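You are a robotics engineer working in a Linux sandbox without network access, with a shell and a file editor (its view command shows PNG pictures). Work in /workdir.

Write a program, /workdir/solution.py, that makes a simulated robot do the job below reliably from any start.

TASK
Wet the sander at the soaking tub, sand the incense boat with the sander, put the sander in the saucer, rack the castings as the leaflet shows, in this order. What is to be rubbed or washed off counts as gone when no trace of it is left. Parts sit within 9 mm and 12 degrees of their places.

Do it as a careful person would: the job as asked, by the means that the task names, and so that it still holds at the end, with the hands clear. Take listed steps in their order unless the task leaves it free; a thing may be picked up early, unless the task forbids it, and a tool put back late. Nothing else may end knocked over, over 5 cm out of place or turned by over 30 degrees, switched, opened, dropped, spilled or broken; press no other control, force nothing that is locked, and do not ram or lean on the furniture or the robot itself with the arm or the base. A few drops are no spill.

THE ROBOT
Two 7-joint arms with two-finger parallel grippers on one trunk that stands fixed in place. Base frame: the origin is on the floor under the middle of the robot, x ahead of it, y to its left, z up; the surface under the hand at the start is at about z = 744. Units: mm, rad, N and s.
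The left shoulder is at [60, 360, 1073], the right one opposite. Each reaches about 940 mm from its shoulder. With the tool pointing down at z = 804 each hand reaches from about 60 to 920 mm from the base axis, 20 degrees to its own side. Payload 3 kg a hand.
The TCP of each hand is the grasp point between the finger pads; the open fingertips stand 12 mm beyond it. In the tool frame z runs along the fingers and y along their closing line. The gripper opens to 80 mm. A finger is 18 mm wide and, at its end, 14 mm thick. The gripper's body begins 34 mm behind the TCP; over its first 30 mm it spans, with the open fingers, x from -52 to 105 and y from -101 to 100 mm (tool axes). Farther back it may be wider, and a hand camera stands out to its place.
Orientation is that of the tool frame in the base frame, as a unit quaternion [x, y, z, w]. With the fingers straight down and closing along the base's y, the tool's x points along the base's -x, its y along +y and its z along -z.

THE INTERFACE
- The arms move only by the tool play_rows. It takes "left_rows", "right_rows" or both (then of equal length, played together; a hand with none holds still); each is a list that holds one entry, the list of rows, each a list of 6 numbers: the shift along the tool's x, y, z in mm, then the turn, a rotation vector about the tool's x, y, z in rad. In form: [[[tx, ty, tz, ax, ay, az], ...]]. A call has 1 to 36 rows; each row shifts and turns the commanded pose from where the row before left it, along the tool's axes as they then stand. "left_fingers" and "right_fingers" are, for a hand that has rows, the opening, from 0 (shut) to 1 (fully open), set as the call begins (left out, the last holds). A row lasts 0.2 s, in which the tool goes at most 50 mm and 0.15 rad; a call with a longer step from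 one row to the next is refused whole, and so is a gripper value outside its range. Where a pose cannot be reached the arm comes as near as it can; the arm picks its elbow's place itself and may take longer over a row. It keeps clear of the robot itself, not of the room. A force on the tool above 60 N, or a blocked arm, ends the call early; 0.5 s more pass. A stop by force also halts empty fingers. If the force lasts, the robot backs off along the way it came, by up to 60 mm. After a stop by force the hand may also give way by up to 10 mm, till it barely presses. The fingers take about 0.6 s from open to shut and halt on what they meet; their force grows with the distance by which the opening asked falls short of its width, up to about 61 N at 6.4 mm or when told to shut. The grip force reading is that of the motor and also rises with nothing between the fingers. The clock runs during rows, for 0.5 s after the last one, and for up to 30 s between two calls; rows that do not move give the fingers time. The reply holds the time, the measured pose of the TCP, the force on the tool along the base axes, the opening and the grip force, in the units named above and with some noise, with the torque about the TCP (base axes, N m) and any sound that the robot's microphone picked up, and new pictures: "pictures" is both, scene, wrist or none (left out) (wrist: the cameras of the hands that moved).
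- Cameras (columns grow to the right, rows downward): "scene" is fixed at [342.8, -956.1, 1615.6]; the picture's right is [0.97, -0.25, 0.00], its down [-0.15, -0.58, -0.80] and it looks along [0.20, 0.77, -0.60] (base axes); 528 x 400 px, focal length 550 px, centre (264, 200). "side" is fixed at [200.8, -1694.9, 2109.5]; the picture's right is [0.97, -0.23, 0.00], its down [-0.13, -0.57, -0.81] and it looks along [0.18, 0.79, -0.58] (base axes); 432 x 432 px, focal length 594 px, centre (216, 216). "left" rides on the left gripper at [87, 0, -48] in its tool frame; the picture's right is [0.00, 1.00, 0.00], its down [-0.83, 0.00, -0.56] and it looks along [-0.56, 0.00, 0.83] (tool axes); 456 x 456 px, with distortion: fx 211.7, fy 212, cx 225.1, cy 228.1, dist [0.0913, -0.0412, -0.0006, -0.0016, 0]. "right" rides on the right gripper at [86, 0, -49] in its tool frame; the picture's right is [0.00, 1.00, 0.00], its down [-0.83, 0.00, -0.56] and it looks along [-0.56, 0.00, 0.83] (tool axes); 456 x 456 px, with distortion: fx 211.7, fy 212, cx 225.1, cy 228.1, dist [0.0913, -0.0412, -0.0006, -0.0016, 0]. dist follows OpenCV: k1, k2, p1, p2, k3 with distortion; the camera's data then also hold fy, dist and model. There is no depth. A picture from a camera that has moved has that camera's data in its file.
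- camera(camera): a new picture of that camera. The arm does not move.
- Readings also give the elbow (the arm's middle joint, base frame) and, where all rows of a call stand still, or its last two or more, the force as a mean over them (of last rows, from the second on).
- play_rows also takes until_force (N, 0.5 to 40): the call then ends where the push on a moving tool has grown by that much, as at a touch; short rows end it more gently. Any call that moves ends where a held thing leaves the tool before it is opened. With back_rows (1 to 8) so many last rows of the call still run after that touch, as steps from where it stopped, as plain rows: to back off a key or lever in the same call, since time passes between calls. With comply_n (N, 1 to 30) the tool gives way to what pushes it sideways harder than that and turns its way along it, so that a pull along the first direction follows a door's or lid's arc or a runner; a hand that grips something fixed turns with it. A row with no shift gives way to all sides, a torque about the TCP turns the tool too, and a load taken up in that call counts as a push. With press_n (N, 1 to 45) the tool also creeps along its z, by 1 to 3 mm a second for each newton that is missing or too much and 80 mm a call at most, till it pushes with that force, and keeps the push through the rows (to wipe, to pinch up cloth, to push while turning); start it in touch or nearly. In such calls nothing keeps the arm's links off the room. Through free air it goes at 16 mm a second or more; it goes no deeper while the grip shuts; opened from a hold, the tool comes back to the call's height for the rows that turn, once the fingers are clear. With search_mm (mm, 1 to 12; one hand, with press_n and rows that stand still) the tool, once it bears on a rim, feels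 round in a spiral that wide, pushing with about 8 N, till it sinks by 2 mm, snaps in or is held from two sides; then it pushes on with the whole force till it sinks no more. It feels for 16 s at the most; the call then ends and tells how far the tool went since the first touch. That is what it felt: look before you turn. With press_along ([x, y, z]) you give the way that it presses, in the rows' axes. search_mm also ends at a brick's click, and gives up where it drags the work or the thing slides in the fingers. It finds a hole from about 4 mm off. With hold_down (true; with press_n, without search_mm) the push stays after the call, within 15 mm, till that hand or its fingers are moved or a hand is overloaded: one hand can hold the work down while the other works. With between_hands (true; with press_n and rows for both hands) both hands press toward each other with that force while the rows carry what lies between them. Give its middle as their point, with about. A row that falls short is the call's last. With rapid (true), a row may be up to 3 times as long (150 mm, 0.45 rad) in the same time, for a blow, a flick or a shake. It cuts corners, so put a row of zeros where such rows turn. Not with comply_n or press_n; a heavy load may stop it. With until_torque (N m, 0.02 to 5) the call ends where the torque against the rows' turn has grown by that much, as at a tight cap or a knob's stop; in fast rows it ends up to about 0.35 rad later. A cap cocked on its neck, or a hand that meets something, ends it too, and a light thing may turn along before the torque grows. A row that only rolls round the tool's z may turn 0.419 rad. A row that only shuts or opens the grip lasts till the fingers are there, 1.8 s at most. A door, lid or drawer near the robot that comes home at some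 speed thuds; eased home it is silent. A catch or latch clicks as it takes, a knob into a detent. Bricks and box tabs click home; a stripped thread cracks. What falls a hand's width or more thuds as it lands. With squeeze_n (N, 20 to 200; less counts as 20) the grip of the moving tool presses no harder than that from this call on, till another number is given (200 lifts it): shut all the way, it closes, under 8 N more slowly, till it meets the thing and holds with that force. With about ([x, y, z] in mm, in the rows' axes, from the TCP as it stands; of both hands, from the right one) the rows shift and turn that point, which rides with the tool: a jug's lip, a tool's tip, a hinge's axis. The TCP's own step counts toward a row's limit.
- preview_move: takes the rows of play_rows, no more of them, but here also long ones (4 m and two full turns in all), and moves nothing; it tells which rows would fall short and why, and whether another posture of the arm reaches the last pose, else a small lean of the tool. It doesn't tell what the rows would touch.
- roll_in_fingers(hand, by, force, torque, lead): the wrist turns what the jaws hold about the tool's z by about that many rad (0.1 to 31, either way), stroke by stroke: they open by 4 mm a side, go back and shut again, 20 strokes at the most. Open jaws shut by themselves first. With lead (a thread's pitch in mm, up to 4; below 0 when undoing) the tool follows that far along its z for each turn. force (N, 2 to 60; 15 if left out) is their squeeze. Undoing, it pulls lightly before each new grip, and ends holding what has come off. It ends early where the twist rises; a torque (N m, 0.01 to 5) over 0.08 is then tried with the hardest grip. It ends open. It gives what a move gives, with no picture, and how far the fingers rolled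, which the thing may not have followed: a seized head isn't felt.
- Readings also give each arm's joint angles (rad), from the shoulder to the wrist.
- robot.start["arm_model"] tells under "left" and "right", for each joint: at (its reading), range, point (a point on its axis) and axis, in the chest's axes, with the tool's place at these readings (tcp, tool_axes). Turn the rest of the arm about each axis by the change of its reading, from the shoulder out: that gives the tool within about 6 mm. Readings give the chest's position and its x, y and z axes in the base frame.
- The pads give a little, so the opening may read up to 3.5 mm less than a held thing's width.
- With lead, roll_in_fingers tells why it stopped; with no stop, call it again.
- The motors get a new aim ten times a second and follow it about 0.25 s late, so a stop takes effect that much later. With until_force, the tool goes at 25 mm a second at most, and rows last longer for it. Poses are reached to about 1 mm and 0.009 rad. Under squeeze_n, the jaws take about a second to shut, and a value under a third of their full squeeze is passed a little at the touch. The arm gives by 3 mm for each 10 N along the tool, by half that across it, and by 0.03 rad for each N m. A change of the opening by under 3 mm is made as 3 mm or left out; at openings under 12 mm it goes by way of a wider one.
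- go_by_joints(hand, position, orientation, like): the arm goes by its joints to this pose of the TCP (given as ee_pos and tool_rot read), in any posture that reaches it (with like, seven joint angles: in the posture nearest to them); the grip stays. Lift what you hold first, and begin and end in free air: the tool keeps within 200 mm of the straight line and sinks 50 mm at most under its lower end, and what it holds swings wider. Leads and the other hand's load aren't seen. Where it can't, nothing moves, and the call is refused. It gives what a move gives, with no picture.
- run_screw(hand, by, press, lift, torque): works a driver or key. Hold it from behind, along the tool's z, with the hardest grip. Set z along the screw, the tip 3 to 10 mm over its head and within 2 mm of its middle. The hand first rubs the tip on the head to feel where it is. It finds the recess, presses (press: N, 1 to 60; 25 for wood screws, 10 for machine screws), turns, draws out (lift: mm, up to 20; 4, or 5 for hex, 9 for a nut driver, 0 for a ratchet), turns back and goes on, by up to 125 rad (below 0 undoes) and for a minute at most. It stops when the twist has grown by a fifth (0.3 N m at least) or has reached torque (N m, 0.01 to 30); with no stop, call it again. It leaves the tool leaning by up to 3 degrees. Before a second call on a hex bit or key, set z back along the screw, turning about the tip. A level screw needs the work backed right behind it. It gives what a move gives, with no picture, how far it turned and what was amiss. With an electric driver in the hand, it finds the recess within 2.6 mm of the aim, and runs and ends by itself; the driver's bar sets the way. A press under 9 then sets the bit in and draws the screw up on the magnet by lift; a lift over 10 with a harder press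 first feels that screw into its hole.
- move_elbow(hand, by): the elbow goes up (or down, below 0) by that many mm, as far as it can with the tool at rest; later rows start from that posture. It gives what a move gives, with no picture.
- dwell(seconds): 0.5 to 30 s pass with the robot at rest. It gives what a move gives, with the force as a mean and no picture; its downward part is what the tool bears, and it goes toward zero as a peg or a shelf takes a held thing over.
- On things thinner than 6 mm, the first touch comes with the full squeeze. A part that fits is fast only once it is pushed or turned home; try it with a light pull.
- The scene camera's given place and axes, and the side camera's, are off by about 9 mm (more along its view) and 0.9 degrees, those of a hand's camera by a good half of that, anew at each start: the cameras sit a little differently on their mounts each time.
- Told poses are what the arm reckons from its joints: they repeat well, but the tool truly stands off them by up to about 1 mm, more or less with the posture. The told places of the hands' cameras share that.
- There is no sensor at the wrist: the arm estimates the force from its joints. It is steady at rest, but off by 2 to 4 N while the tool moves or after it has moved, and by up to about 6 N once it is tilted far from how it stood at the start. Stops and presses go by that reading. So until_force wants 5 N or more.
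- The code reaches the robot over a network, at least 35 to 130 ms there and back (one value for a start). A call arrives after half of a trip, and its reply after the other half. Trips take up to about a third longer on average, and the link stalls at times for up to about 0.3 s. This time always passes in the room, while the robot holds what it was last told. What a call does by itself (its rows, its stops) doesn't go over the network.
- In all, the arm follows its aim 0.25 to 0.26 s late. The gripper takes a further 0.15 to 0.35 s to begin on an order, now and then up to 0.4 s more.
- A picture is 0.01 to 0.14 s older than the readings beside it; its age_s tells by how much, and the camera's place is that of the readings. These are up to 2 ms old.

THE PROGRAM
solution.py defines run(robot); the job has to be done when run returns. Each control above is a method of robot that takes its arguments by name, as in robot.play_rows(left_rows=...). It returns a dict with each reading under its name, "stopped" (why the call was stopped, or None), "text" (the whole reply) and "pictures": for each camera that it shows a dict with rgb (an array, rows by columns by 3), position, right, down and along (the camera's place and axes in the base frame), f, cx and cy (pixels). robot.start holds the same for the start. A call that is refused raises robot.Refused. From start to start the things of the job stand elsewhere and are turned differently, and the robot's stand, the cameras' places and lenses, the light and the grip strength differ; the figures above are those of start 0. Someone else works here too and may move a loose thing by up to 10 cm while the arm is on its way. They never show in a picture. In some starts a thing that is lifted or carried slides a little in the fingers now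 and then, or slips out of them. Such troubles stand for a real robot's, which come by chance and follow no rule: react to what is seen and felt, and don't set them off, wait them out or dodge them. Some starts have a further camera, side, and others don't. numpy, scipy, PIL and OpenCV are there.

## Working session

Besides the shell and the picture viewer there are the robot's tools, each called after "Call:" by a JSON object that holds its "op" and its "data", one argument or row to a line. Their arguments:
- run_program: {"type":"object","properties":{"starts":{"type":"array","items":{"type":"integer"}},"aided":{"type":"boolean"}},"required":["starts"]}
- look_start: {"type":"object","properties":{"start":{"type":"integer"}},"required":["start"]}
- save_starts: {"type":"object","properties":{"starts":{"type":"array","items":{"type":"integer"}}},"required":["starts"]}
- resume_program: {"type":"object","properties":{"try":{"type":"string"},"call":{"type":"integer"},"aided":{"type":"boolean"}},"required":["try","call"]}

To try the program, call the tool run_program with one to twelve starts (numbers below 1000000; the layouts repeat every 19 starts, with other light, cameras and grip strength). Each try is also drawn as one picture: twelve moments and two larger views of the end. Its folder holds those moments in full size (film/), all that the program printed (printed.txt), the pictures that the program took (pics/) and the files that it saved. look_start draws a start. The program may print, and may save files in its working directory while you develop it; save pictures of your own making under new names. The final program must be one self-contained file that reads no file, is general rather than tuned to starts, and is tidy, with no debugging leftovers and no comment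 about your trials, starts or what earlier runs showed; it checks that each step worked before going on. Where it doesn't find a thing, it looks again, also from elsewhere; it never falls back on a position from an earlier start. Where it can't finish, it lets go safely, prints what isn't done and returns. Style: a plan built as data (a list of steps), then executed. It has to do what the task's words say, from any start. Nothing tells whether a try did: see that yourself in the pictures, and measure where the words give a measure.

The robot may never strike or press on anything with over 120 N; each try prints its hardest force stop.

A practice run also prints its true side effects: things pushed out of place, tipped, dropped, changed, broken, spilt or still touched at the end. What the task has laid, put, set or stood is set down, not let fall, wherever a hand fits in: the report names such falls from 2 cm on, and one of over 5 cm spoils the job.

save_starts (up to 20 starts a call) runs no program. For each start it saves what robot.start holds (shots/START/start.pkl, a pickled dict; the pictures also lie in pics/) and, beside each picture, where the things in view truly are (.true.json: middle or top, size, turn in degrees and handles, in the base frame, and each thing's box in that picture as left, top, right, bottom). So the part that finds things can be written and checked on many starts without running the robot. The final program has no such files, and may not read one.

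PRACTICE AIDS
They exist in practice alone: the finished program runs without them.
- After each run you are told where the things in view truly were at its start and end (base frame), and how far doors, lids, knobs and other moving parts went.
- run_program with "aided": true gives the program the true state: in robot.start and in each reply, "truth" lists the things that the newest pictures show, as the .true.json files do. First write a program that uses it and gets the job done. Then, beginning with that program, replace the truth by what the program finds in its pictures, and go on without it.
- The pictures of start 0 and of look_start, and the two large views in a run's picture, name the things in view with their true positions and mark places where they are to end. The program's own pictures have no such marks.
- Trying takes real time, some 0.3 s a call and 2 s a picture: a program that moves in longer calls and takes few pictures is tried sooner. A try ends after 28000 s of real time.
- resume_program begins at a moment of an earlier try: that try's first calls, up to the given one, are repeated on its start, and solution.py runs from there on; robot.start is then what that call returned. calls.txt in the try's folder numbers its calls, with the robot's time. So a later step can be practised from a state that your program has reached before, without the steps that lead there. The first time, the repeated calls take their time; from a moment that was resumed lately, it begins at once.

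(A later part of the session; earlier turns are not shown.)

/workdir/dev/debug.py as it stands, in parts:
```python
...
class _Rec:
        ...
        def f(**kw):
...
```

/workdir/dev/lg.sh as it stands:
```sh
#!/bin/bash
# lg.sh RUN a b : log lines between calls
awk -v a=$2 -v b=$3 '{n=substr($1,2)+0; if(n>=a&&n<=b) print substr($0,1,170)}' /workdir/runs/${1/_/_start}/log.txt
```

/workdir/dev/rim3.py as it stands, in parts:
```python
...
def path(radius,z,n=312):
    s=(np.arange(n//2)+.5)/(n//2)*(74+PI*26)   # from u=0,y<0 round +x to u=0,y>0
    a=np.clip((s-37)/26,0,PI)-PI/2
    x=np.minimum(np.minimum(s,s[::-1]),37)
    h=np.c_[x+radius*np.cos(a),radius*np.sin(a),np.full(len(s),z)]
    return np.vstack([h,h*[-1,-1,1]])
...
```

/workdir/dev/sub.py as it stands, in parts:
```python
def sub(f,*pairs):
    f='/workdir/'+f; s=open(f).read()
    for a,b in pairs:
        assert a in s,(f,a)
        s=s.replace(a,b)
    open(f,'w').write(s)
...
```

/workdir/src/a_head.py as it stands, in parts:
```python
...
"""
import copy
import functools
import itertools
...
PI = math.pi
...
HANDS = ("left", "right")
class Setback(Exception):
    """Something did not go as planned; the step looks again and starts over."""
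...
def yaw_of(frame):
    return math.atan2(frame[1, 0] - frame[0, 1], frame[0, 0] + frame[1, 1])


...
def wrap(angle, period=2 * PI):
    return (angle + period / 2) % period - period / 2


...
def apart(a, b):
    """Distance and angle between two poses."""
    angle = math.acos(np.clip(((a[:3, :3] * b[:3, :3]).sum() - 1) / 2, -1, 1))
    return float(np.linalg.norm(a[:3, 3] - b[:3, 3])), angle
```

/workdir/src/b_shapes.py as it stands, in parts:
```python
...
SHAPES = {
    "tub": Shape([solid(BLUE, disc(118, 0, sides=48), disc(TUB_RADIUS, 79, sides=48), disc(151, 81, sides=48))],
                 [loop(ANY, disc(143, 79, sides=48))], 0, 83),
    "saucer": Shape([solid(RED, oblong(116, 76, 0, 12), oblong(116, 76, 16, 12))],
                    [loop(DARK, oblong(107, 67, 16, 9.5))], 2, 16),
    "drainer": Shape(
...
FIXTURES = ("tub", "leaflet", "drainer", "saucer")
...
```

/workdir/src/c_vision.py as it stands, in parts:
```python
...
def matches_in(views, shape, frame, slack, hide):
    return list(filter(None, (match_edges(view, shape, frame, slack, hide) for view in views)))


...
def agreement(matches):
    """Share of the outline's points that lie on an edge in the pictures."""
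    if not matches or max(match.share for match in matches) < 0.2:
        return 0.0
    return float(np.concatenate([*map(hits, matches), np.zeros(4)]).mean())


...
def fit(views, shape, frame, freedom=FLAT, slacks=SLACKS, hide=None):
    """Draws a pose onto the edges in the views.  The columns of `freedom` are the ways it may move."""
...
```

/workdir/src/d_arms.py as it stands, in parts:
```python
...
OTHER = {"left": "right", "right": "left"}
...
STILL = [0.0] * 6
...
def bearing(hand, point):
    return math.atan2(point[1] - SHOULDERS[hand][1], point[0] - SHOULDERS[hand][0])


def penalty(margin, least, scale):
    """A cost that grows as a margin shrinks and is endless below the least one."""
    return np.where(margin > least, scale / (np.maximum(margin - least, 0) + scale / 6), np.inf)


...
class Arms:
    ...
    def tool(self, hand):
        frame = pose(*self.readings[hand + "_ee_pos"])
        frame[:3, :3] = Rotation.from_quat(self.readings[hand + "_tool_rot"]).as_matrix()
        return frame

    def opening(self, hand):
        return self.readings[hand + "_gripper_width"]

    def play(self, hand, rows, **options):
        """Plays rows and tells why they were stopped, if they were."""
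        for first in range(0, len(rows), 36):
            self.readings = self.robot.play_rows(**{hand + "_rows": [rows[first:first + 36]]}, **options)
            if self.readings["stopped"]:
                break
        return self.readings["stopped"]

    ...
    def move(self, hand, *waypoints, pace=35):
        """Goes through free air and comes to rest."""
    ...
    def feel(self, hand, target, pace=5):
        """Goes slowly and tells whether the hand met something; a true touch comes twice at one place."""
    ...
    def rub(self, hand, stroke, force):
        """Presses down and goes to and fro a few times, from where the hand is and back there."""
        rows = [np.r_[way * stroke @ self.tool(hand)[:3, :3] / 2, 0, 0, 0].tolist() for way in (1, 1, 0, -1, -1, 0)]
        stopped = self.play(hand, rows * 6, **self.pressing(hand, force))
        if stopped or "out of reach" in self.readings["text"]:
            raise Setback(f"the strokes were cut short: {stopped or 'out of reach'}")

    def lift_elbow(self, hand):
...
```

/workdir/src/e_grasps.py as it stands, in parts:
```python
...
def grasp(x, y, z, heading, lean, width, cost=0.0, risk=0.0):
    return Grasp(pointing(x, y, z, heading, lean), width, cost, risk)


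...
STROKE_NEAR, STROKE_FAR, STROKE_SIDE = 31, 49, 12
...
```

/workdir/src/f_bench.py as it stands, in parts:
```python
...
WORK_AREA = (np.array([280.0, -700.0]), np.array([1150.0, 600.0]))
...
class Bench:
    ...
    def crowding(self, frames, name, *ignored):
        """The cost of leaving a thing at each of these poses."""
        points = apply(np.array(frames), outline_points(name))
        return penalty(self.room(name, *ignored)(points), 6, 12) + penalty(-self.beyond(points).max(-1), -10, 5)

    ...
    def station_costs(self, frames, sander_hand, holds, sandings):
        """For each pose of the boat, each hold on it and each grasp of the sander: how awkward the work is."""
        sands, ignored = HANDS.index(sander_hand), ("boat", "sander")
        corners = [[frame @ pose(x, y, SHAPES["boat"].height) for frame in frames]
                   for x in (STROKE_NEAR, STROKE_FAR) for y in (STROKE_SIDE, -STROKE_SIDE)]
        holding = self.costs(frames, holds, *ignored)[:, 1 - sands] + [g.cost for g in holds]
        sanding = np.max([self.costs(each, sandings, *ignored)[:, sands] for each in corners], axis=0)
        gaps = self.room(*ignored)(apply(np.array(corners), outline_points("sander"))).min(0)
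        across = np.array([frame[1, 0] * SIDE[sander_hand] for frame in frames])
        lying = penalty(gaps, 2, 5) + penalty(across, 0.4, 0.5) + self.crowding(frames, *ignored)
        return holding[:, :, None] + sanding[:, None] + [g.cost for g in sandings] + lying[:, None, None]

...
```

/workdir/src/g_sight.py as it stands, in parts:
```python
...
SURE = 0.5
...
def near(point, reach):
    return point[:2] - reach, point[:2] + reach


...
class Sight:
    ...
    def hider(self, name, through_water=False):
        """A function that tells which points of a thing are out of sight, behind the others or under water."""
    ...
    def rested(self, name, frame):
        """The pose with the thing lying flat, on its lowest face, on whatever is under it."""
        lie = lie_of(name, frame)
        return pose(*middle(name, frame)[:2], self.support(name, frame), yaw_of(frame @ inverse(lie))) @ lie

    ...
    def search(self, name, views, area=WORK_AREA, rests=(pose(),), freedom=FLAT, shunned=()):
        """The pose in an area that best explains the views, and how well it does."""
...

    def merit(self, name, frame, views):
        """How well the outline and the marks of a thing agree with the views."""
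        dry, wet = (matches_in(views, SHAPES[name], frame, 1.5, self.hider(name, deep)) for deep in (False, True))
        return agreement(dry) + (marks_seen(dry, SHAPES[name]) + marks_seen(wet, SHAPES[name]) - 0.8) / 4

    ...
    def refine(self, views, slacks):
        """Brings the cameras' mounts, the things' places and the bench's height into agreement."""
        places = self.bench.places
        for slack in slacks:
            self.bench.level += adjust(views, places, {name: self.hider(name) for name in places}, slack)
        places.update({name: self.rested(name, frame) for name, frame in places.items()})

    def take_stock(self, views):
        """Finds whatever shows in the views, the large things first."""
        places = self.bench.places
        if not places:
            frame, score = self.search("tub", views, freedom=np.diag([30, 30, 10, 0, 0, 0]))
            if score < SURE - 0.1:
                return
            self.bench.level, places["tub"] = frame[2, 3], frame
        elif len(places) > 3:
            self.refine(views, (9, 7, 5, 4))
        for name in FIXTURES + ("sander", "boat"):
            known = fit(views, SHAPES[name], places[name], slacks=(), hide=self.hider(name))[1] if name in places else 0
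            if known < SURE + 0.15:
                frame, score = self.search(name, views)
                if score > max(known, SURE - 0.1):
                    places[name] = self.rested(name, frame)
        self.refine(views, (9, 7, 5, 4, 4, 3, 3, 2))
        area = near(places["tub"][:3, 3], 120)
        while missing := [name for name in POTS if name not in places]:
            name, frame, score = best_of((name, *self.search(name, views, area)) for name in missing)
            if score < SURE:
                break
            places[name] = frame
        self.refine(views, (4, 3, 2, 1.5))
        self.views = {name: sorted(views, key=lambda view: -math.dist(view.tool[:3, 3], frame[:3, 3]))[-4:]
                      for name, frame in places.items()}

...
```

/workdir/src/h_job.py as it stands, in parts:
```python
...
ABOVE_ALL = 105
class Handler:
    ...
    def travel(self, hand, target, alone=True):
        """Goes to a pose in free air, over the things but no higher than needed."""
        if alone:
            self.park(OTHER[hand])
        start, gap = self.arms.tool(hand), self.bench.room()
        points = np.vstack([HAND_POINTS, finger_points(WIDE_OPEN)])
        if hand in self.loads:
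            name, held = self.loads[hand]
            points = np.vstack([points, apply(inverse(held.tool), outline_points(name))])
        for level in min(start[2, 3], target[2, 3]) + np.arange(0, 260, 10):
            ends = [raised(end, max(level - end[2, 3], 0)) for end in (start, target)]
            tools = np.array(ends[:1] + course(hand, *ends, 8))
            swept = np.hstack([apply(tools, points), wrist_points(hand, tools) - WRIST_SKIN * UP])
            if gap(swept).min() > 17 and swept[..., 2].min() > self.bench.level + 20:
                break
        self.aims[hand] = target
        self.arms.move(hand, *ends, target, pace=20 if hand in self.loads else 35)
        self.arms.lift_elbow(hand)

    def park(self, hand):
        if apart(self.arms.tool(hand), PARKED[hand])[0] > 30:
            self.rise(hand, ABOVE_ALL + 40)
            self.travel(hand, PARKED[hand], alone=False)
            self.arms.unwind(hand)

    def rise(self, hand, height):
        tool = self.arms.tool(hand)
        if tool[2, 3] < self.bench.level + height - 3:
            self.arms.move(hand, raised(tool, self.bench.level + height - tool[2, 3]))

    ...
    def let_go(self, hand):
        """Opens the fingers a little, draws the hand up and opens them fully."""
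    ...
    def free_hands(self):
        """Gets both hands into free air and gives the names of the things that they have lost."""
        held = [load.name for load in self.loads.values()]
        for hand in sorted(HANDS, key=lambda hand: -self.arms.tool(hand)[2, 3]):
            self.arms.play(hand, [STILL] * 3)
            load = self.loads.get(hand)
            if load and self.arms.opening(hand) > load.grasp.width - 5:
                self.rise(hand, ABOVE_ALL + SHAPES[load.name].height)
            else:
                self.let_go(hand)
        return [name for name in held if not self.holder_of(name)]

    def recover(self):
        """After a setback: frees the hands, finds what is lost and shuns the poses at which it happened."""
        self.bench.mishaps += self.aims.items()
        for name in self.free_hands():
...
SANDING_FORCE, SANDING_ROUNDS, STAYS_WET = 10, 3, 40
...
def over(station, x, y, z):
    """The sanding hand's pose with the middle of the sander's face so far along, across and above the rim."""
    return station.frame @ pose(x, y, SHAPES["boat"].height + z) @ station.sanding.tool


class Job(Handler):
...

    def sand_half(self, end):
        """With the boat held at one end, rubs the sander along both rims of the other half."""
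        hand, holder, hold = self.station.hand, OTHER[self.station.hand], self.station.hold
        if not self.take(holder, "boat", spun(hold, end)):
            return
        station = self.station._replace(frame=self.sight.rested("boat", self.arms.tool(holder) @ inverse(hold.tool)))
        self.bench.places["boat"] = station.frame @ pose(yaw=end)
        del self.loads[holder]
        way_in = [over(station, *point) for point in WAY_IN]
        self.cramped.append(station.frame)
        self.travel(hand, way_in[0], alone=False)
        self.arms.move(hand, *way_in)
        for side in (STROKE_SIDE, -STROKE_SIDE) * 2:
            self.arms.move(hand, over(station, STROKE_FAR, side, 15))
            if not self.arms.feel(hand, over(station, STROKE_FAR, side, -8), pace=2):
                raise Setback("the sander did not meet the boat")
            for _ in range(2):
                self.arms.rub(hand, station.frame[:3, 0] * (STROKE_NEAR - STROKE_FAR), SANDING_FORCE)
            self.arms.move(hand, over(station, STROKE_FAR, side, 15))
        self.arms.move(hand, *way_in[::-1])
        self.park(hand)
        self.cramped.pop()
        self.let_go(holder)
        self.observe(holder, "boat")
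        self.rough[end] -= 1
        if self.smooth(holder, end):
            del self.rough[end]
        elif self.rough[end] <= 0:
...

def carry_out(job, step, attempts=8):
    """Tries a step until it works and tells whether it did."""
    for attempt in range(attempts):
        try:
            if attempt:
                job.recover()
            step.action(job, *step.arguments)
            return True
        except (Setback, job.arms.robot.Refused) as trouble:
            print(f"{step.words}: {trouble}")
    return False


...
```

```bash
cd /workdir; export OMP_NUM_THREADS=1 OPENBLAS_NUM_THREADS=1; cp -r src dev/src_bak_026; python3 - <<'E'
import sys; sys.path.insert(0,'dev')
from sub import *
sub('src/a_head.py',("import copy\n","import contextlib\nimport copy\n"))
sub('src/d_arms.py',
('''"""Presses down and goes to and fro a few times, from where the hand is and back there."""''','''"""Presses down and goes to and fro a few times; tells whether the other arm left room for that."""'''),
('''        if stopped or "out of reach" in self.readings["text"]:
            raise Setback(f"the strokes were cut short: {stopped or 'out of reach'}")
''','''        if stopped and "other arm" not in stopped:
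            raise Setback(f"the strokes were cut short: {stopped}")
        return not stopped and "out of reach" not in self.readings["text"]
'''))
sub('src/f_bench.py',
("""        lying = penalty(gaps, 2, 5) + penalty(across, 0.4, 0.5) + self.crowding(frames, *ignored)
""","""        uncrossed = PI - np.abs(wrap(np.array([yaw_of(f) - bearing(OTHER[sander_hand], f[:3, 3]) for f in frames])))
        lying = (penalty(gaps, 2, 5) + penalty(across, 0.4, 0.5) + penalty(uncrossed, 0.95, 0.3)
                 + self.crowding(frames, *ignored))
"""))
sub('src/g_sight.py',
("""        for name in FIXTURES + ("sander", "boat"):
            known = fit(views, SHAPES[name], places[name], slacks=(), hide=self.hider(name))[1] if name in places else 0
            if known < SURE + 0.15:
                frame, score = self.search(name, views)
                if score > max(known, SURE - 0.1):
                    places[name] = self.rested(name, frame)
        self.refine(views, (9, 7, 5, 4, 4, 3, 3, 2))
        area = near(places["tub"][:3, 3], 120)
""","""        for name in FIXTURES + ("sander", "boat"):
            if self.score(name, views) < SURE + 0.15:
                frame, score = self.search(name, views, near(places["tub"][:3, 3], 480) if name == "leaflet" else WORK_AREA)
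                if score > max(self.score(name, views), SURE - 0.1):
                    places[name] = self.rested(name, frame)
        self.refine(views, (9, 7, 5, 4, 4, 3, 3, 2))
        for name in [name for name in places if name != "tub" and self.score(name, views) < SURE]:
            del places[name]
        area = near(places["tub"][:3, 3], 120)
"""),
('''    def merit(self, name, frame, views):''','''    def score(self, name, views):
        """How well the views bear out the place noted for a thing."""
        if name not in self.bench.places:
            return 0.0
        return agreement(matches_in(views, SHAPES[name], self.bench.places[name], 1.5, self.hider(name)))

    def merit(self, name, frame, views):'''))
sub('src/h_job.py',
("""        for level in min(start[2, 3], target[2, 3]) + np.arange(0, 260, 10):
""","""        lowest = min(start[2, 3], target[2, 3])
        for level in np.arange(lowest, max(lowest, self.bench.level + 330) + 1, 10):
"""),
("""        held = [load.name for load in self.loads.values()]
        for hand in sorted(HANDS, key=lambda hand: -self.arms.tool(hand)[2, 3]):
            self.arms.play(hand, [STILL] * 3)
            load = self.loads.get(hand)
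            if load and self.arms.opening(hand) > load.grasp.width - 5:
                self.rise(hand, ABOVE_ALL + SHAPES[load.name].height)
            else:
                self.let_go(hand)
""","""        held = [load.name for load in self.loads.values()]
        entangled = apart(*map(self.arms.tool, HANDS))[0] < 300
        for hand in sorted(HANDS, key=lambda hand: -self.arms.tool(hand)[2, 3]) * (2 if entangled else 1):
            with contextlib.suppress(Setback):
                self.arms.play(hand, [STILL] * 3)
                load = self.loads.get(hand)
                if load and self.arms.opening(hand) > load.grasp.width - 5:
                    self.rise(hand, ABOVE_ALL + SHAPES[load.name].height)
                else:
                    self.let_go(hand)
                if entangled:
                    self.park(hand)
"""),
("""            self.arms.move(hand, over(station, STROKE_FAR, side, 15))
            if not self.arms.feel(hand, over(station, STROKE_FAR, side, -8), pace=2):
                raise Setback("the sander did not meet the boat")
            for _ in range(2):
                self.arms.rub(hand, station.frame[:3, 0] * (STROKE_NEAR - STROKE_FAR), SANDING_FORCE)
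            self.arms.move(hand, over(station, STROKE_FAR, side, 15))
""","""            if not any(self.sand_rim(station, side) for _ in range(3)):
                raise Setback("the arms are in each other's way")
"""),
('''    def sand_half(self, end):''','''    def sand_rim(self, station, side):
        """Rubs along one side, after a stroke in the air in which the elbow settles; tells whether that went through."""
        hand, above = station.hand, over(station, STROKE_FAR, side, 14)
        self.arms.move(hand, above, over(station, STROKE_NEAR - 10, side, 14), above, pace=10)
        if not self.arms.feel(hand, over(station, STROKE_FAR, side, -8), pace=2):
            raise Setback("the sander did not meet the boat")
        stroke = station.frame[:3, 0] * (STROKE_NEAR - STROKE_FAR)
        through = all(self.arms.rub(hand, stroke, SANDING_FORCE) for _ in range(2))
        self.arms.move(hand, above)
        return through

    def sand_half(self, end):'''),
("attempts=8","attempts=10"))
E
dev/build.sh; (python3 dev/mc.py 11 2 0 0 0 1 2 3 4 5 6 7 8 9 > /tmp/a.txt & python3 dev/mc.py 11 2 0 0 10 11 12 13 14 15 16 17 18 > /tmp/b.txt; wait); cat /tmp/a.txt /tmp/b.txt
```

```text
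1813 solution.py
0 11 ok legs 13 cpu 16 
1 11 ok legs 10 cpu 18 
2 11 ok legs 12 cpu 13 
3 11 ok legs 14 cpu 10 
4 11 ok legs 10 cpu 12 
5 11 ok legs 11 cpu 13 
6 11 ok legs 10 cpu 12 
7 11 ok legs 9 cpu 13 
8 11 ok legs 12 cpu 10 
9 11 ok legs 11 cpu 21 
10 11 ok legs 9 cpu 11 
11 11 ok legs 9 cpu 10 
12 11 ok legs 13 cpu 18 
13 11 ok legs 10 cpu 13 
14 11 ok legs 9 cpu 11 
15 11 ok legs 12 cpu 14 
16 11 ok legs 9 cpu 11 
17 11 ok legs 9 cpu 12 
18 11 ok legs 11 cpu 10 
```

Call:
{"op": "run_program", "data": {
  "starts": [30,31,32,33,34,35,36,37,38,39,40,46]
}}

```text
start 30: the program ran to its end; ended at 958 s after 353 calls; force stops 0; side effects: none; picture: runs/034_start30/film.png
truly, at the start (base frame, mm): sander middle [508.0, -144.0, 762.0], turned 38.0 degrees; soaking tub middle [613.0, 164.0, 783.0], turned 87.0 degrees; incense boat middle [685.0, -87.0, 752.0], turned 162.0 degrees; saucer top [508.0, -269.0, 745.0], turned 96.0 degrees; peg drainer middle [664.0, -338.0, 778.0], turned 89.0 degrees; taper pot middle [672.0, 110.0, 780.0], turned 87.0 degrees; taper pot middle [667.0, 223.0, 780.0], turned 87.0 degrees; cube pot middle [554.0, 218.0, 768.0], turned 87.0 degrees; six-sided pot middle [559.0, 105.0, 773.0], turned 87.0 degrees; saucer middle [508.0, -269.0, 750.0], turned -84.0 degrees
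truly, at the end (base frame, mm): sander middle [508.0, -270.0, 766.0], turned 96.0 degrees; soaking tub middle [613.0, 164.0, 783.0], turned 87.0 degrees; incense boat middle [705.0, -383.0, 765.0], turned 89.0 degrees; saucer top [508.0, -268.0, 745.0], turned 96.0 degrees; peg drainer middle [664.0, -338.0, 778.0], turned 89.0 degrees; taper pot middle [620.0, -249.0, 794.0], turned 28.0 degrees; taper pot middle [616.0, -425.0, 794.0], turned -76.0 degrees; cube pot middle [618.0, -337.0, 782.0], turned -1.0 degrees; six-sided pot middle [709.0, -250.0, 787.0], turned 28.0 degrees; saucer middle [508.0, -268.0, 750.0], turned -84.0 degrees
[45] lay the boat ready: the right hand fell short: stopped in row 4 (right hand): the held thing left the tool; the commanded pose is now the measured one
[300] rack the cube pot: the right hand fell short: stopped in row 8 (right hand): the held thing left the tool; the commanded pose is now the measured one
[353] The job is done.

start 31: the program ran to its end; ended at 1029 s after 397 calls; force stops 0; side effects: none; picture: runs/034_start31/film.png
truly, at the start (base frame, mm): sander middle [565.0, 59.0, 763.0], turned 154.0 degrees; soaking tub middle [577.0, 409.0, 784.0], turned 105.0 degrees; incense boat middle [683.0, 198.0, 753.0], turned 0.0 degrees; saucer top [589.0, -70.0, 746.0], turned 91.0 degrees; peg drainer middle [783.0, -74.0, 779.0], turned -84.0 degrees; taper pot middle [650.0, 375.0, 781.0], turned 105.0 degrees; taper pot middle [611.0, 481.0, 781.0], turned 105.0 degrees; cube pot middle [505.0, 443.0, 769.0], turned 105.0 degrees; six-sided pot middle [543.0, 336.0, 774.0], turned 105.0 degrees; saucer middle [589.0, -70.0, 751.0], turned -89.0 degrees
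truly, at the end (base frame, mm): sander middle [590.0, -69.0, 767.0], turned 91.0 degrees; soaking tub middle [577.0, 409.0, 784.0], turned 105.0 degrees; incense boat middle [738.0, -35.0, 766.0], turned -84.0 degrees; saucer top [589.0, -70.0, 746.0], turned 91.0 degrees; peg drainer middle [783.0, -74.0, 779.0], turned -84.0 degrees; taper pot middle [821.0, 18.0, 795.0], turned 103.0 degrees; taper pot middle [838.0, -156.0, 795.0], turned -24.0 degrees; cube pot middle [829.0, -70.0, 783.0], turned -84.0 degrees; six-sided pot middle [751.0, -168.0, 788.0], turned 96.0 degrees
[62] wet the sander at the soaking tub: the left hand did not close on the sander as it should
[397] The job is done.

start 32: the program ran to its end; ended at 897 s after 322 calls; force stops 0; side effects: none; picture: runs/034_start32/film.png
truly, at the start (base frame, mm): sander middle [533.0, -185.0, 759.0], turned 79.0 degrees; soaking tub middle [661.0, 46.0, 781.0], turned 82.0 degrees; incense boat middle [656.0, -191.0, 749.0], turned 163.0 degrees; saucer top [471.0, -323.0, 743.0], turned -109.0 degrees; peg drainer middle [612.0, -432.0, 775.0], turned -101.0 degrees; taper pot middle [714.0, -13.0, 777.0], turned 82.0 degrees; taper pot middle [720.0, 100.0, 777.0], turned 82.0 degrees; cube pot middle [607.0, 106.0, 765.0], turned 82.0 degrees; six-sided pot middle [601.0, -7.0, 770.0], turned 82.0 degrees; saucer middle [471.0, -323.0, 747.0], turned 71.0 degrees; liner flask middle [561.0, -698.0, 793.0], turned -100.0 degrees
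truly, at the end (base frame, mm): sander middle [471.0, -323.0, 763.0], turned 71.0 degrees; soaking tub middle [661.0, 46.0, 781.0], turned 82.0 degrees; incense boat middle [580.0, -379.0, 762.0], turned -102.0 degrees; saucer top [471.0, -323.0, 743.0], turned -109.0 degrees; peg drainer middle [612.0, -432.0, 775.0], turned -101.0 degrees; taper pot middle [641.0, -528.0, 791.0], turned -133.0 degrees; taper pot middle [676.0, -357.0, 791.0], turned 67.0 degrees; cube pot middle [658.0, -442.0, 779.0], turned -12.0 degrees; six-sided pot middle [552.0, -510.0, 784.0], turned 138.0 degrees; saucer middle [471.0, -323.0, 747.0], turned 71.0 degrees
[322] The job is done.

start 33: the program ran to its end; ended at 954 s after 353 calls; force stops 0; side effects: none; picture: runs/034_start33/film.png
truly, at the start (base frame, mm): sander middle [486.0, 26.0, 759.0], turned 109.0 degrees; soaking tub middle [548.0, 253.0, 781.0], turned 103.0 degrees; incense boat middle [621.0, -10.0, 749.0], turned -119.0 degrees; saucer top [495.0, -107.0, 743.0], turned -59.0 degrees; peg drainer middle [677.0, -253.0, 775.0], turned 12.0 degrees; taper pot middle [619.0, 217.0, 777.0], turned 103.0 degrees; taper pot middle [584.0, 325.0, 777.0], turned 103.0 degrees; cube pot middle [476.0, 289.0, 765.0], turned 103.0 degrees; six-sided pot middle [512.0, 182.0, 770.0], turned 103.0 degrees; saucer middle [495.0, -107.0, 747.0], turned 121.0 degrees; liner flask middle [697.0, -440.0, 793.0], turned -77.0 degrees; drainer leaflet middle [856.0, 106.0, 872.0], turned -77.0 degrees; soap holder middle [608.0, -522.0, 751.0], turned -77.0 degrees; soap pump middle [794.0, -460.0, 801.0], turned -77.0 degrees; dispenser sleeve middle [716.0, -523.0, 782.0], turned -77.0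 degrees
truly, at the end (base frame, mm): sander middle [495.0, -106.0, 763.0], turned 122.0 degrees; soaking tub middle [548.0, 253.0, 781.0], turned 103.0 degrees; incense boat middle [643.0, -303.0, 762.0], turned 11.0 degrees; saucer top [495.0, -107.0, 743.0], turned -59.0 degrees; peg drainer middle [677.0, -253.0, 775.0], turned 12.0 degrees; taper pot middle [754.0, -188.0, 791.0], turned 79.0 degrees; taper pot middle [580.0, -224.0, 791.0], turned 57.0 degrees; cube pot middle [668.0, -207.0, 779.0], turned -79.0 degrees; six-sided pot middle [771.0, -275.0, 784.0], turned 132.0 degrees
[353] The job is done.

start 34: the program ran to its end; ended at 974 s after 366 calls; force stops 0; side effects: none; picture: runs/034_start34/film.png
truly, at the start (base frame, mm): sander middle [602.0, -92.0, 764.0], turned -180.0 degrees; soaking tub middle [670.0, 196.0, 785.0], turned 94.0 degrees; incense boat middle [762.0, -45.0, 754.0], turned 113.0 degrees; saucer top [552.0, -199.0, 747.0], turned 104.0 degrees; peg drainer middle [734.0, -306.0, 780.0], turned -77.0 degrees; taper pot middle [735.0, 149.0, 782.0], turned 94.0 degrees; taper pot middle [717.0, 261.0, 782.0], turned 94.0 degrees; cube pot middle [605.0, 243.0, 770.0], turned 94.0 degrees; six-sided pot middle [623.0, 131.0, 775.0], turned 94.0 degrees; saucer middle [552.0, -199.0, 752.0], turned -76.0 degrees; liner flask middle [718.0, -545.0, 798.0], turned -87.0 degrees; soap pump middle [810.0, -580.0, 806.0], turned -87.0 degrees; soap holder middle [617.0, -611.0, 756.0], turned -87.0 degrees; dispenser sleeve middle [723.0, -630.0, 786.0], turned -87.0 degrees; pump stand middle [820.0, -580.0, 783.0], turned -87.0 degrees
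truly, at the end (base frame, mm): sander middle [553.0, -202.0, 768.0], turned 104.0 degrees; soaking tub middle [670.0, 196.0, 785.0], turned 94.0 degrees; incense boat middle [745.0, -300.0, 769.0], turned -77.0 degrees; saucer top [552.0, -199.0, 747.0], turned 104.0 degrees; peg drainer middle [794.0, -330.0, 780.0], turned -77.0 degrees; taper pot middle [819.0, -234.0, 796.0], turned 94.0 degrees; taper pot middle [860.0, -405.0, 796.0], turned -176.0 degrees; cube pot middle [840.0, -319.0, 784.0], turned -77.0 degrees; six-sided pot middle [774.0, -425.0, 789.0], turned -17.0 degrees
[176] sand the incense boat: the drainer is not where it was
[366] The job is done.

start 35: the program ran to its end; ended at 1004 s after 378 calls; force stops 0; side effects: none; picture: runs/034_start35/film.png
truly, at the start (base frame, mm): sander middle [609.0, -61.0, 762.0], turned 35.0 degrees; soaking tub middle [621.0, 194.0, 783.0], turned 94.0 degrees; incense boat middle [788.0, -33.0, 752.0], turned -73.0 degrees; saucer top [546.0, -244.0, 745.0], turned 99.0 degrees; peg drainer middle [733.0, -296.0, 778.0], turned -99.0 degrees; taper pot middle [686.0, 147.0, 780.0], turned 94.0 degrees; taper pot middle [667.0, 259.0, 780.0], turned 94.0 degrees; cube pot middle [556.0, 241.0, 768.0], turned 94.0 degrees; six-sided pot middle [574.0, 129.0, 773.0], turned 94.0 degrees; saucer middle [546.0, -244.0, 750.0], turned -81.0 degrees
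truly, at the end (base frame, mm): sander middle [546.0, -245.0, 766.0], turned 100.0 degrees; soaking tub middle [621.0, 194.0, 783.0], turned 94.0 degrees; incense boat middle [699.0, -245.0, 765.0], turned -100.0 degrees; saucer top [546.0, -244.0, 745.0], turned 99.0 degrees; peg drainer middle [733.0, -296.0, 778.0], turned -100.0 degrees; taper pot middle [765.0, -389.0, 794.0], turned 60.0 degrees; taper pot middle [794.0, -218.0, 794.0], turned -39.0 degrees; cube pot middle [779.0, -304.0, 782.0], turned -100.0 degrees; six-sided pot middle [678.0, -376.0, 787.0], turned 20.0 degrees
[306] rack the cube pot: the right hand fell short: stopped in row 26 (right hand): the held thing left the tool; the commanded pose is now the measured one
[378] The job is done.

start 36: the program ran to its end; ended at 1634 s after 624 calls; force stops 0; side effects: none; picture: runs/034_start36/film.png
truly, at the start (base frame, mm): sander middle [532.0, -105.0, 753.0], turned -92.0 degrees; soaking tub middle [570.0, 232.0, 775.0], turned 9.0 degrees; incense boat middle [647.0, -13.0, 743.0], turned -49.0 degrees; saucer top [552.0, -235.0, 737.0], turned 107.0 degrees; peg drainer middle [730.0, -267.0, 769.0], turned -73.0 degrees; taper pot middle [529.0, 163.0, 771.0], turned 9.0 degrees; taper pot middle [639.0, 191.0, 771.0], turned 9.0 degrees; cube pot middle [611.0, 301.0, 759.0], turned 9.0 degrees; six-sided pot middle [501.0, 273.0, 764.0], turned 9.0 degrees; saucer middle [552.0, -235.0, 741.0], turned -73.0 degrees
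truly, at the end (base frame, mm): sander middle [553.0, -236.0, 757.0], turned -73.0 degrees; soaking tub middle [570.0, 233.0, 775.0], turned 10.0 degrees; incense boat middle [677.0, -236.0, 756.0], turned -73.0 degrees; saucer top [552.0, -235.0, 737.0], turned 107.0 degrees; peg drainer middle [730.0, -268.0, 769.0], turned -73.0 degrees; taper pot middle [801.0, -338.0, 785.0], turned -105.0 degrees; taper pot middle [749.0, -169.0, 785.0], turned -22.0 degrees; cube pot middle [775.0, -254.0, 773.0], turned 17.0 degrees; six-sided pot middle [715.0, -364.0, 778.0], turned -133.0 degrees
[84] sand the incense boat: the left hand fell short: out of reach
[90] sand the incense boat: it found no way there; nothing moved
[156] sand the incense boat: the arms are in each other's way
[161] sand the incense boat: it found no way there; nothing moved
[193] sand the incense boat: the sander met something on its way into the water
[238] sand the incense boat: the left hand fell short: stopped in row 4 (left hand): the held thing left the tool; the commanded pose is now the measured one
[624] The job is done.

start 37: the program ran to its end; ended at 862 s after 332 calls; force stops 0; side effects: none; picture: runs/034_start37/film.png
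truly, at the start (base frame, mm): sander middle [510.0, -230.0, 754.0], turned 41.0 degrees; soaking tub middle [679.0, -38.0, 775.0], turned 74.0 degrees; incense boat middle [695.0, -320.0, 744.0], turned 176.0 degrees; saucer top [481.0, -351.0, 737.0], turned 64.0 degrees; peg drainer middle [618.0, -522.0, 770.0], turned -106.0 degrees; taper pot middle [724.0, -104.0, 772.0], turned 74.0 degrees; taper pot middle [745.0, 7.0, 772.0], turned 74.0 degrees; cube pot middle [634.0, 28.0, 760.0], turned 74.0 degrees; six-sided pot middle [613.0, -83.0, 765.0], turned 74.0 degrees; saucer middle [481.0, -351.0, 742.0], turned -116.0 degrees
truly, at the end (base frame, mm): sander middle [480.0, -353.0, 758.0], turned 64.0 degrees; soaking tub middle [679.0, -38.0, 775.0], turned 74.0 degrees; incense boat middle [591.0, -467.0, 757.0], turned -106.0 degrees; saucer top [481.0, -351.0, 737.0], turned 64.0 degrees; peg drainer middle [618.0, -522.0, 770.0], turned -106.0 degrees; taper pot middle [639.0, -619.0, 786.0], turned -127.0 degrees; taper pot middle [688.0, -451.0, 786.0], turned 63.0 degrees; cube pot middle [664.0, -536.0, 774.0], turned -16.0 degrees; six-sided pot middle [553.0, -595.0, 779.0], turned 14.0 degrees; saucer middle [481.0, -351.0, 742.0], turned -116.0 degrees
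[55] wet the sander at the soaking tub: the right hand did not close on the sander as it should
[332] The job is done.

start 38: the program ran to its end; ended at 971 s after 372 calls; force stops 0; side effects: none; picture: runs/034_start38/film.png
truly, at the start (base frame, mm): sander middle [524.0, 30.0, 764.0], turned 71.0 degrees; soaking tub middle [572.0, 300.0, 786.0], turned 105.0 degrees; incense boat middle [634.0, 92.0, 754.0], turned 9.0 degrees; saucer top [539.0, -162.0, 748.0], turned 110.0 degrees; peg drainer middle [733.0, -136.0, 780.0], turned -83.0 degrees; taper pot middle [644.0, 266.0, 782.0], turned 105.0 degrees; taper pot middle [606.0, 373.0, 782.0], turned 105.0 degrees; cube pot middle [499.0, 334.0, 770.0], turned 105.0 degrees; six-sided pot middle [538.0, 228.0, 775.0], turned 105.0 degrees; saucer middle [539.0, -162.0, 752.0], turned -70.0 degrees; liner flask middle [734.0, -426.0, 798.0], turned -79.0 degrees
truly, at the end (base frame, mm): sander middle [541.0, -164.0, 768.0], turned 110.0 degrees; soaking tub middle [572.0, 300.0, 786.0], turned 105.0 degrees; incense boat middle [685.0, -96.0, 767.0], turned -83.0 degrees; saucer top [540.0, -162.0, 748.0], turned 110.0 degrees; peg drainer middle [733.0, -137.0, 780.0], turned -83.0 degrees; taper pot middle [769.0, -42.0, 796.0], turned 85.0 degrees; taper pot middle [791.0, -217.0, 796.0], turned 164.0 degrees; cube pot middle [780.0, -131.0, 784.0], turned -83.0 degrees; six-sided pot middle [703.0, -229.0, 789.0], turned 38.0 degrees
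[136] sand the incense boat: the left hand fell short: stopped in row 4 (left hand): the held thing left the tool; the commanded pose is now the measured one
[372] The job is done.

start 39: the program ran to its end; ended at 922 s after 342 calls; force stops 0; side effects: none; picture: runs/034_start39/film.png
truly, at the start (base frame, mm): sander middle [493.0, -41.0, 764.0], turned 56.0 degrees; soaking tub middle [569.0, 205.0, 786.0], turned 92.0 degrees; incense boat middle [624.0, -93.0, 754.0], turned -26.0 degrees; saucer top [479.0, -272.0, 748.0], turned 89.0 degrees; peg drainer middle [668.0, -370.0, 780.0], turned 2.0 degrees; taper pot middle [632.0, 155.0, 782.0], turned 92.0 degrees; taper pot middle [619.0, 267.0, 782.0], turned 92.0 degrees; cube pot middle [507.0, 254.0, 770.0], turned 92.0 degrees; six-sided pot middle [520.0, 142.0, 775.0], turned 92.0 degrees; saucer middle [479.0, -272.0, 752.0], turned -91.0 degrees; liner flask middle [616.0, -552.0, 798.0], turned -88.0 degrees; soap pump middle [707.0, -590.0, 806.0], turned -88.0 degrees
truly, at the end (base frame, mm): sander middle [479.0, -273.0, 768.0], turned 89.0 degrees; soaking tub middle [569.0, 205.0, 786.0], turned 92.0 degrees; incense boat middle [624.0, -413.0, 767.0], turned 2.0 degrees; saucer top [479.0, -272.0, 748.0], turned 89.0 degrees; peg drainer middle [668.0, -370.0, 780.0], turned 2.0 degrees; taper pot middle [579.0, -325.0, 796.0], turned 7.0 degrees; taper pot middle [755.0, -320.0, 796.0], turned 92.0 degrees; cube pot middle [667.0, -322.0, 784.0], turned -89.0 degrees; six-sided pot middle [758.0, -409.0, 789.0], turned 123.0 degrees; saucer middle [479.0, -272.0, 752.0], turned -91.0 degrees; soap holder middle [513.0, -615.0, 756.0], turned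 -88.0 degrees
[57] wet the sander at the soaking tub: the right hand did not close on the sander as it should
[342] The job is done.

start 40: the program ran to its end; ended at 1417 s after 553 calls; force stops 0; side effects: none; picture: runs/034_start40/film.png
truly, at the start (base frame, mm): sander middle [552.0, 19.0, 766.0], turned 152.0 degrees; soaking tub middle [626.0, 256.0, 787.0], turned 100.0 degrees; incense boat middle [762.0, 40.0, 756.0], turned -122.0 degrees; saucer top [561.0, -114.0, 749.0], turned -97.0 degrees; peg drainer middle [760.0, -237.0, 782.0], turned -88.0 degrees; taper pot middle [695.0, 215.0, 784.0], turned 100.0 degrees; taper pot middle [666.0, 325.0, 784.0], turned 100.0 degrees; cube pot middle [557.0, 297.0, 772.0], turned 100.0 degrees; six-sided pot middle [585.0, 187.0, 777.0], turned 100.0 degrees; saucer middle [561.0, -114.0, 754.0], turned 83.0 degrees; liner flask middle [776.0, -487.0, 800.0], turned -80.0 degrees
truly, at the end (base frame, mm): sander middle [562.0, -114.0, 770.0], turned -97.0 degrees; soaking tub middle [626.0, 256.0, 787.0], turned 100.0 degrees; incense boat middle [718.0, -195.0, 769.0], turned -88.0 degrees; saucer top [561.0, -114.0, 749.0], turned -97.0 degrees; peg drainer middle [760.0, -237.0, 782.0], turned -88.0 degrees; taper pot middle [810.0, -323.0, 798.0], turned 13.0 degrees; taper pot middle [804.0, -149.0, 798.0], turned -8.0 degrees; cube pot middle [808.0, -236.0, 786.0], turned -88.0 degrees; six-sided pot middle [721.0, -328.0, 791.0], turned 32.0 degrees
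[63] wet the sander at the soaking tub: the left hand fell short: stopped in row 5 (left hand): the held thing left the tool; the commanded pose is now the measured one
[347] rack the incense boat: the right hand fell short: stopped in row 17 (right hand): the held thing left the tool; the commanded pose is now the measured one
[373] rack the incense boat: the right hand fell short: stopped in row 5 (right hand): the held thing left the tool; the commanded pose is now the measured one
[553] The job is done.

start 46: the program ran to its end; ended at 1109 s after 416 calls; force stops 0; side effects: none; picture: runs/034_start46/film.png
truly, at the start (base frame, mm): sander middle [613.0, -123.0, 765.0], turned -157.0 degrees; soaking tub middle [724.0, 94.0, 786.0], turned 84.0 degrees; incense boat middle [746.0, -174.0, 755.0], turned -31.0 degrees; saucer top [595.0, -301.0, 748.0], turned 90.0 degrees; peg drainer middle [753.0, -395.0, 781.0], turned -103.0 degrees; taper pot middle [780.0, 36.0, 783.0], turned 84.0 degrees; taper pot middle [782.0, 149.0, 783.0], turned 84.0 degrees; cube pot middle [669.0, 152.0, 771.0], turned 84.0 degrees; six-sided pot middle [666.0, 39.0, 776.0], turned 84.0 degrees; saucer middle [595.0, -301.0, 753.0], turned -90.0 degrees
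truly, at the end (base frame, mm): sander middle [594.0, -302.0, 769.0], turned 91.0 degrees; soaking tub middle [724.0, 94.0, 786.0], turned 84.0 degrees; incense boat middle [724.0, -344.0, 768.0], turned -103.0 degrees; saucer top [595.0, -301.0, 748.0], turned 90.0 degrees; peg drainer middle [753.0, -395.0, 781.0], turned -103.0 degrees; taper pot middle [778.0, -490.0, 797.0], turned 46.0 degrees; taper pot middle [820.0, -322.0, 797.0], turned -118.0 degrees; cube pot middle [798.0, -406.0, 785.0], turned -13.0 degrees; six-sided pot middle [693.0, -472.0, 790.0], turned 16.0 degrees
[144] sand the incense boat: the right hand fell short: stopped in row 5 (right hand): the held thing left the tool; the commanded pose is now the measured one
[416] The job is done.
```

```bash
cd /workdir; export OMP_NUM_THREADS=1 OPENBLAS_NUM_THREADS=1; ls runs/034_start34; ls runs/034_start34/film | head -20; cat runs/034_start34/printed.txt | cut -c1-200; dev/lg.sh 034_34 170 180 | cut -c1-150; echo ...; dev/lg.sh 034_34 205 250 | cut -c1-150; dev/lg.sh 034_34 350 370 | cut -c1-150
```

```text
calls.txt
film
film.png
log.pkl
log.txt
pics
printed.txt
solution.py
00_0s.png
01_55s.png
02_96s.png
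03_144s.png
04_186s.png
05_232s.png
06_315s.png
07_402s.png
08_499s.png
09_622s.png
10_810s.png
11_974s.png
[176] sand the incense boat: the drainer is not where it was
[366] The job is done.
[176 t509]     search drainer (795.1,-333.0,744.9,-77) 0.72
[176 t509]   confirm drainer True (795.1,-333.0,744.9,-77) 0.72 
[176 t509] PRINT sand the incense boat: the drainer is not where it was
...
[219 t644]   confirm boat True (613.9,-110.3,744.9,-76) 0.91 
[221 t648]   confirm boat True (613.9,-110.4,744.9,-76) 0.94 
[221 t648] smooth True
[221 t648] sanded 0
[221 t648] set down right (551.9,-198.6,748.4,104)
[226 t661]   in hand sander  [-0.1, -0.1, 0.5] 0.2 
[226 t661]   confirm saucer True (551.9,-198.5,744.9,104) 0.81 
[230 t671]   lowered 0.2 [0.6, 0.0, -0.2]
[234 t676]   confirm sander True (553.0,-200.7,748.4,105) 0.75 
[234 t676] take right boat w56 z1 l0
[236 t680]   confirm boat True (614.0,-110.6,744.9,-76) 0.95 
[240 t689]   took True 54.4
[240 t689] set down right (744.0,-298.1,757.9,-77)
[242 t694]   in hand boat  [0.2, -0.7, -0.6] 0.5 
[242 t694]     search drainer (794.0,-328.5,744.9,-76) 0.83
[242 t694]   confirm drainer True (795.1,-333.0,744.9,-77) 0.58 
[246 t704]   lowered 1.9 [0.1, -1.0, -1.6]
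[250 t709]   confirm boat True (744.9,-298.4,757.9,-77) 0.92 
[250 t709] take right taper pot w50 z-3 l20
[353 t947]   in hand six-sided pot  [1.7, -0.1, -0.6] -0.6 
[353 t947]   confirm drainer True (794.3,-328.8,744.9,-77) 0.64 
[357 t957]   lowered -0.7 [-0.9, -1.8, -2.3]
[361 t962]   confirm six-sided pot True (773.9,-423.7,762.9,104) 0.88 
[363 t966]   confirm saucer True (551.9,-198.5,744.9,104) 0.82 
[363 t966]   confirm sander True (553.7,-200.6,748.4,104) 0.76 
[365 t969]   confirm drainer True (794.3,-328.8,744.9,-77) 0.75 
[365 t969]   confirm boat True (745.4,-298.9,757.9,-76) 0.86 
[365 t969]   confirm taper pot True (819.4,-233.4,762.9,-160) 0.84 
[365 t969]   confirm second taper pot True (859.9,-403.6,762.9,-76) 0.76 
[365 t969]   confirm cube pot True (840.3,-318.2,762.9,-168) 0.83 
[365 t969]   confirm six-sided pot True (774.0,-423.9,762.9,103) 0.8 
[366 t974] PRINT The job is done.
[366 t974] end cpu 75
```

```bash
cd /workdir; export OMP_NUM_THREADS=1 OPENBLAS_NUM_THREADS=1; grep -E "station|sand half|PRINT|smooth" runs/034_start36/log.txt | cut -c1-140; python3 dev/replay.py 034_36 80 91 | cut -c1-260;  python3 dev/replay.py 034_36 136 162 | cut -c1-260; python3 dev/replay.py 034_36 188 194 | cut -c1-200; dev/lg.sh 034_36 185 215 | cut -c1-150
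```

```text
[34 t110] station left (629.2,-85.0,733.9,60) [-26, -14]
[67 t205] sand half 3
[84 t267] PRINT sand the incense boat: the left hand fell short: out of reach
[90 t280] PRINT sand the incense boat: it found no way there; nothing moved
[95 t287] station left (579.2,-85.0,733.9,45) [-26, -14]
[123 t348] sand half 3
[156 t431] PRINT sand the incense boat: the arms are in each other's way
[161 t443] PRINT sand the incense boat: it found no way there; nothing moved
[166 t451] station left (679.2,-35.0,733.9,45) [-26, -14]
[193 t509] PRINT sand the incense boat: the sander met something on its way into the water
[238 t600] PRINT sand the incense boat: the left hand fell short: stopped in row 4 (left hand): the held thing left the tool; the commanded 
[276 t704] sand half 3
[320 t855] smooth True
[347 t919] sand half 0
[390 t1069] smooth False
[400 t1095] sand half 0
[443 t1245] smooth True
[624 t1634] PRINT The job is done.
80 l 4 {'l_force': 6} 247.5 [650.0, -25.9, 784.2] [1.8, 0.6, 0.5] 40.0 stopped in row 3 (left hand): the force on the tool changed by as much as was asked; the c  
81 l 36 {'press_n': 10} 255.3 [650.7, -27.4, 784.3] [-0.7, -1.3, 9.1] 40.0   
82 l 36 {'press_n': 10} 263.1 [650.0, -27.2, 784.2] [0.7, -0.2, 8.8] 40.0   
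83 l 2 {} 264.1 [650.2, -24.0, 793.8] [2.3, 2.7, -1.6] 40.0   
84 l 12 {} 266.7 [661.1, -54.6, 798.3] [1.7, 1.9, -1.6] 40.0  ['row 7 (row 7: the arm would meet the other arm; short by 9.0 mm and 0.0 rad)'] [-0.215, 1.484, 1.274, 1.316, -1.178, 1.19, -1.11]
85 l 3 {} 267.9 [660.9, -54.8, 798.3] [2.3, 2.1, -0.8] 40.0   
86 l 4 {} 269.4 [660.2, -55.1, 879.2] [2.2, 0.9, 1.3] 40.0   
87 l 36 {} 277.2 [329.1, 429.9, 1120.1] [0.7, 0.6, -0.6] 40.0   
88 l 1 {} 278.0 [329.2, 429.8, 1120.0] [0.8, 0.5, -0.6] 40.0   
89 move_elbow {'hand': 'left', 'by': 300}
90 l 3 {} 280.8 [329.4, 429.2, 1119.9] [-0.6, 0.3, -1.4] 40.0   
91 r 3 {} 282.1 [609.5, -118.2, 751.5] [1.3, 0.0, 0.4] 54.6   
136 l 11 {'l_force': 6} 390.1 [615.3, -33.3, 784.3] [-0.2, 0.9, 0.9] 40.0 stopped in row 10 (left hand): the force on the tool changed by as much as was asked; the   
137 l 4 {'l_force': 6} 391.4 [615.7, -33.3, 784.3] [0.1, 0.7, -1.1] 40.0 stopped in row 3 (left hand): the force on the tool changed by as much as was asked; the c  
138 l 36 {'press_n': 10} 399.2 [615.6, -34.9, 784.4] [-1.1, 1.3, 10.9] 40.0   
139 l 36 {'press_n': 10} 407.0 [615.5, -34.8, 784.4] [-0.1, -1.5, 8.5] 40.0   
140 l 2 {} 408.0 [614.4, -32.4, 792.5] [1.5, 1.2, -1.2] 40.0   
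141 l 12 {} 410.3 [631.5, -50.7, 799.2] [1.1, 2.4, -1.4] 40.0  ['row 5 (row 5: the arm would meet the other arm; short by 9.0 mm and 0.0 rad)'] [-0.255, 1.478, 1.295, 1.408, -1.187, 1.241, -1.306]
142 l 12 {'l_force': 6} 413.0 [632.4, -49.8, 784.3] [0.6, 1.3, 1.1] 40.0 stopped in row 11 (left hand): the force on the tool changed by as much as was asked; the   
143 l 4 {'l_force': 6} 414.7 [632.2, -50.6, 784.1] [1.9, 0.1, 2.1] 40.0 stopped in row 3 (left hand): the force on the tool changed by as much as was asked; the c  
144 l 36 {'press_n': 10} 415.6 [627.6, -54.7, 784.1] [2.9, 2.2, 3.0] 40.0  ["row 1 (row 1: the arm would meet the robot's body; short by 2.0 mm and 0.0 rad)"] [-0.278, 1.716, 1.508, 1.389, -1.47, 1.407, -1.272]
145 l 2 {} 416.7 [630.9, -52.0, 796.2] [1.2, 1.6, -0.3] 40.0   
146 l 10 {} 418.1 [627.3, -55.3, 799.2] [2.8, 3.2, 0.5] 40.0  ['row 4 (row 4: the arm would meet the other arm; short by 9.0 mm and 0.0 rad)'] [-0.278, 1.623, 1.447, 1.405, -1.368, 1.358, -1.265]
147 l 12 {'l_force': 6} 420.9 [630.9, -51.8, 784.1] [-0.5, 1.0, -1.0] 40.0 stopped in row 11 (left hand): the force on the tool changed by as much as was asked; the   
148 l 4 {'l_force': 6} 421.9 [630.3, -51.7, 784.0] [0.9, 3.0, -1.0] 40.0 stopped in row 2 (left hand): the force on the tool changed by as much as was asked; the c  
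149 l 36 {'press_n': 10} 422.8 [629.1, -53.6, 784.0] [2.0, 2.7, 2.8] 40.0  ["row 1 (row 1: the arm would meet the robot's body; short by 7.0 mm and 0.0 rad)"] [-0.271, 1.649, 1.442, 1.388, -1.395, 1.358, -1.279]
150 l 2 {} 423.8 [631.6, -50.6, 797.6] [-1.3, 2.3, -0.3] 40.0   
151 l 10 {} 425.0 [628.6, -53.9, 799.7] [1.3, 0.7, -1.4] 40.0  ['row 3 (row 3: the arm would meet the other arm; short by 5.0 mm and 0.0 rad)'] [-0.271, 1.562, 1.384, 1.407, -1.293, 1.309, -1.278]
152 l 12 {'l_force': 6} 427.7 [630.8, -52.4, 784.0] [0.6, 0.5, 1.0] 40.0 stopped in row 11 (left hand): the force on the tool changed by as much as was asked; the   
153 l 4 {'l_force': 6} 429.0 [631.1, -52.5, 784.0] [0.4, 1.0, 0.4] 40.0 stopped in row 3 (left hand): the force on the tool changed by as much as was asked; the c  
154 l 36 {'press_n': 10} 430.2 [626.9, -55.9, 784.1] [1.0, 2.7, 3.3] 40.0  ["row 1 (row 1: the arm would meet the robot's body; short by 4.0 mm and 0.0 rad)"] [-0.276, 1.716, 1.51, 1.389, -1.471, 1.407, -1.271]
155 l 2 {} 431.2 [631.5, -51.0, 796.3] [1.3, 0.3, -1.1] 40.0   
156 l 3 {} 432.4 [631.4, -51.1, 796.3] [1.4, 0.2, -1.2] 40.0   
157 l 4 {} 433.8 [630.8, -51.6, 879.2] [1.5, 2.0, -1.5] 40.0   
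158 l 36 {} 441.6 [328.2, 429.4, 1119.1] [2.2, 1.2, -2.8] 40.0   
159 move_elbow {'hand': 'left', 'by': 300}
160 l 3 {} 444.7 [328.4, 429.7, 1118.8] [0.9, 0.2, -1.7] 40.0   
161 r 3 {} 446.0 [552.6, -112.6, 751.6] [0.5, 0.1, 1.1] 54.6   
162 r 4 {'fingers': 0.87} 447.6 [552.6, -112.6, 751.6] [0.3, 0.3, 0.8] 69.7   
188 l 8 {} 502.5 [561.7, 253.2, 896.8] [1.7, 1.7, -0.2] 40.0   
189 move_elbow {'hand': 'left', 'by': 300}
190 l 21 {'l_force': 6} 507.8 [561.1, 253.0, 819.2] [2.9, 0.8, -0.7] 40.0 stopped in row 17 (left hand): the force on the tool changed by as much as was asked; the   
191 l 6 {'l_force': 6} 508.9 [561.1, 253.3, 818.9] [1.3, 2.0, 0.1] 40.0 stopped in row 2 (left hand): the force on the tool changed by as much as was asked; the c  
192 r 3 {} 510.1 [331.5, -431.3, 1119.8] [1.9, -0.9, -0.4] 80.1   
193 r 4 {'fingers': 1.0} 511.5 [331.5, -431.3, 1119.8] [1.9, -1.0, -0.7] 80.1   
194 r 4 {'fingers': 1.0} 512.9 [331.5, -431.2, 1119.8] [2.0, -0.6, -0.5] 80.1   
[189 t500]   in hand sander  [9.7, 0.1, -8.5] -18.5 
[189 t500]   confirm tub True (570.2,232.5,733.9,9) 0.91 
[193 t509] PRINT sand the incense boat: the sander met something on its way into the water
[198 t515] set down left (519.2,-75.0,733.9,-120)
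[201 t523]   in hand sander  [1.3, 0.0, -1.6] -6.0 
[205 t531]   lowered 1.3 [1.6, 0.5, -1.0]
[209 t536]     search sander (526.7,-61.8,733.9,-119) 0.93
[209 t536]   confirm sander True (526.7,-61.8,733.9,-119) 0.93 
[209 t536] take right sander w41 z-7 l0
[213 t550]   confirm sander True (526.7,-61.2,733.9,-119) 0.86 
```

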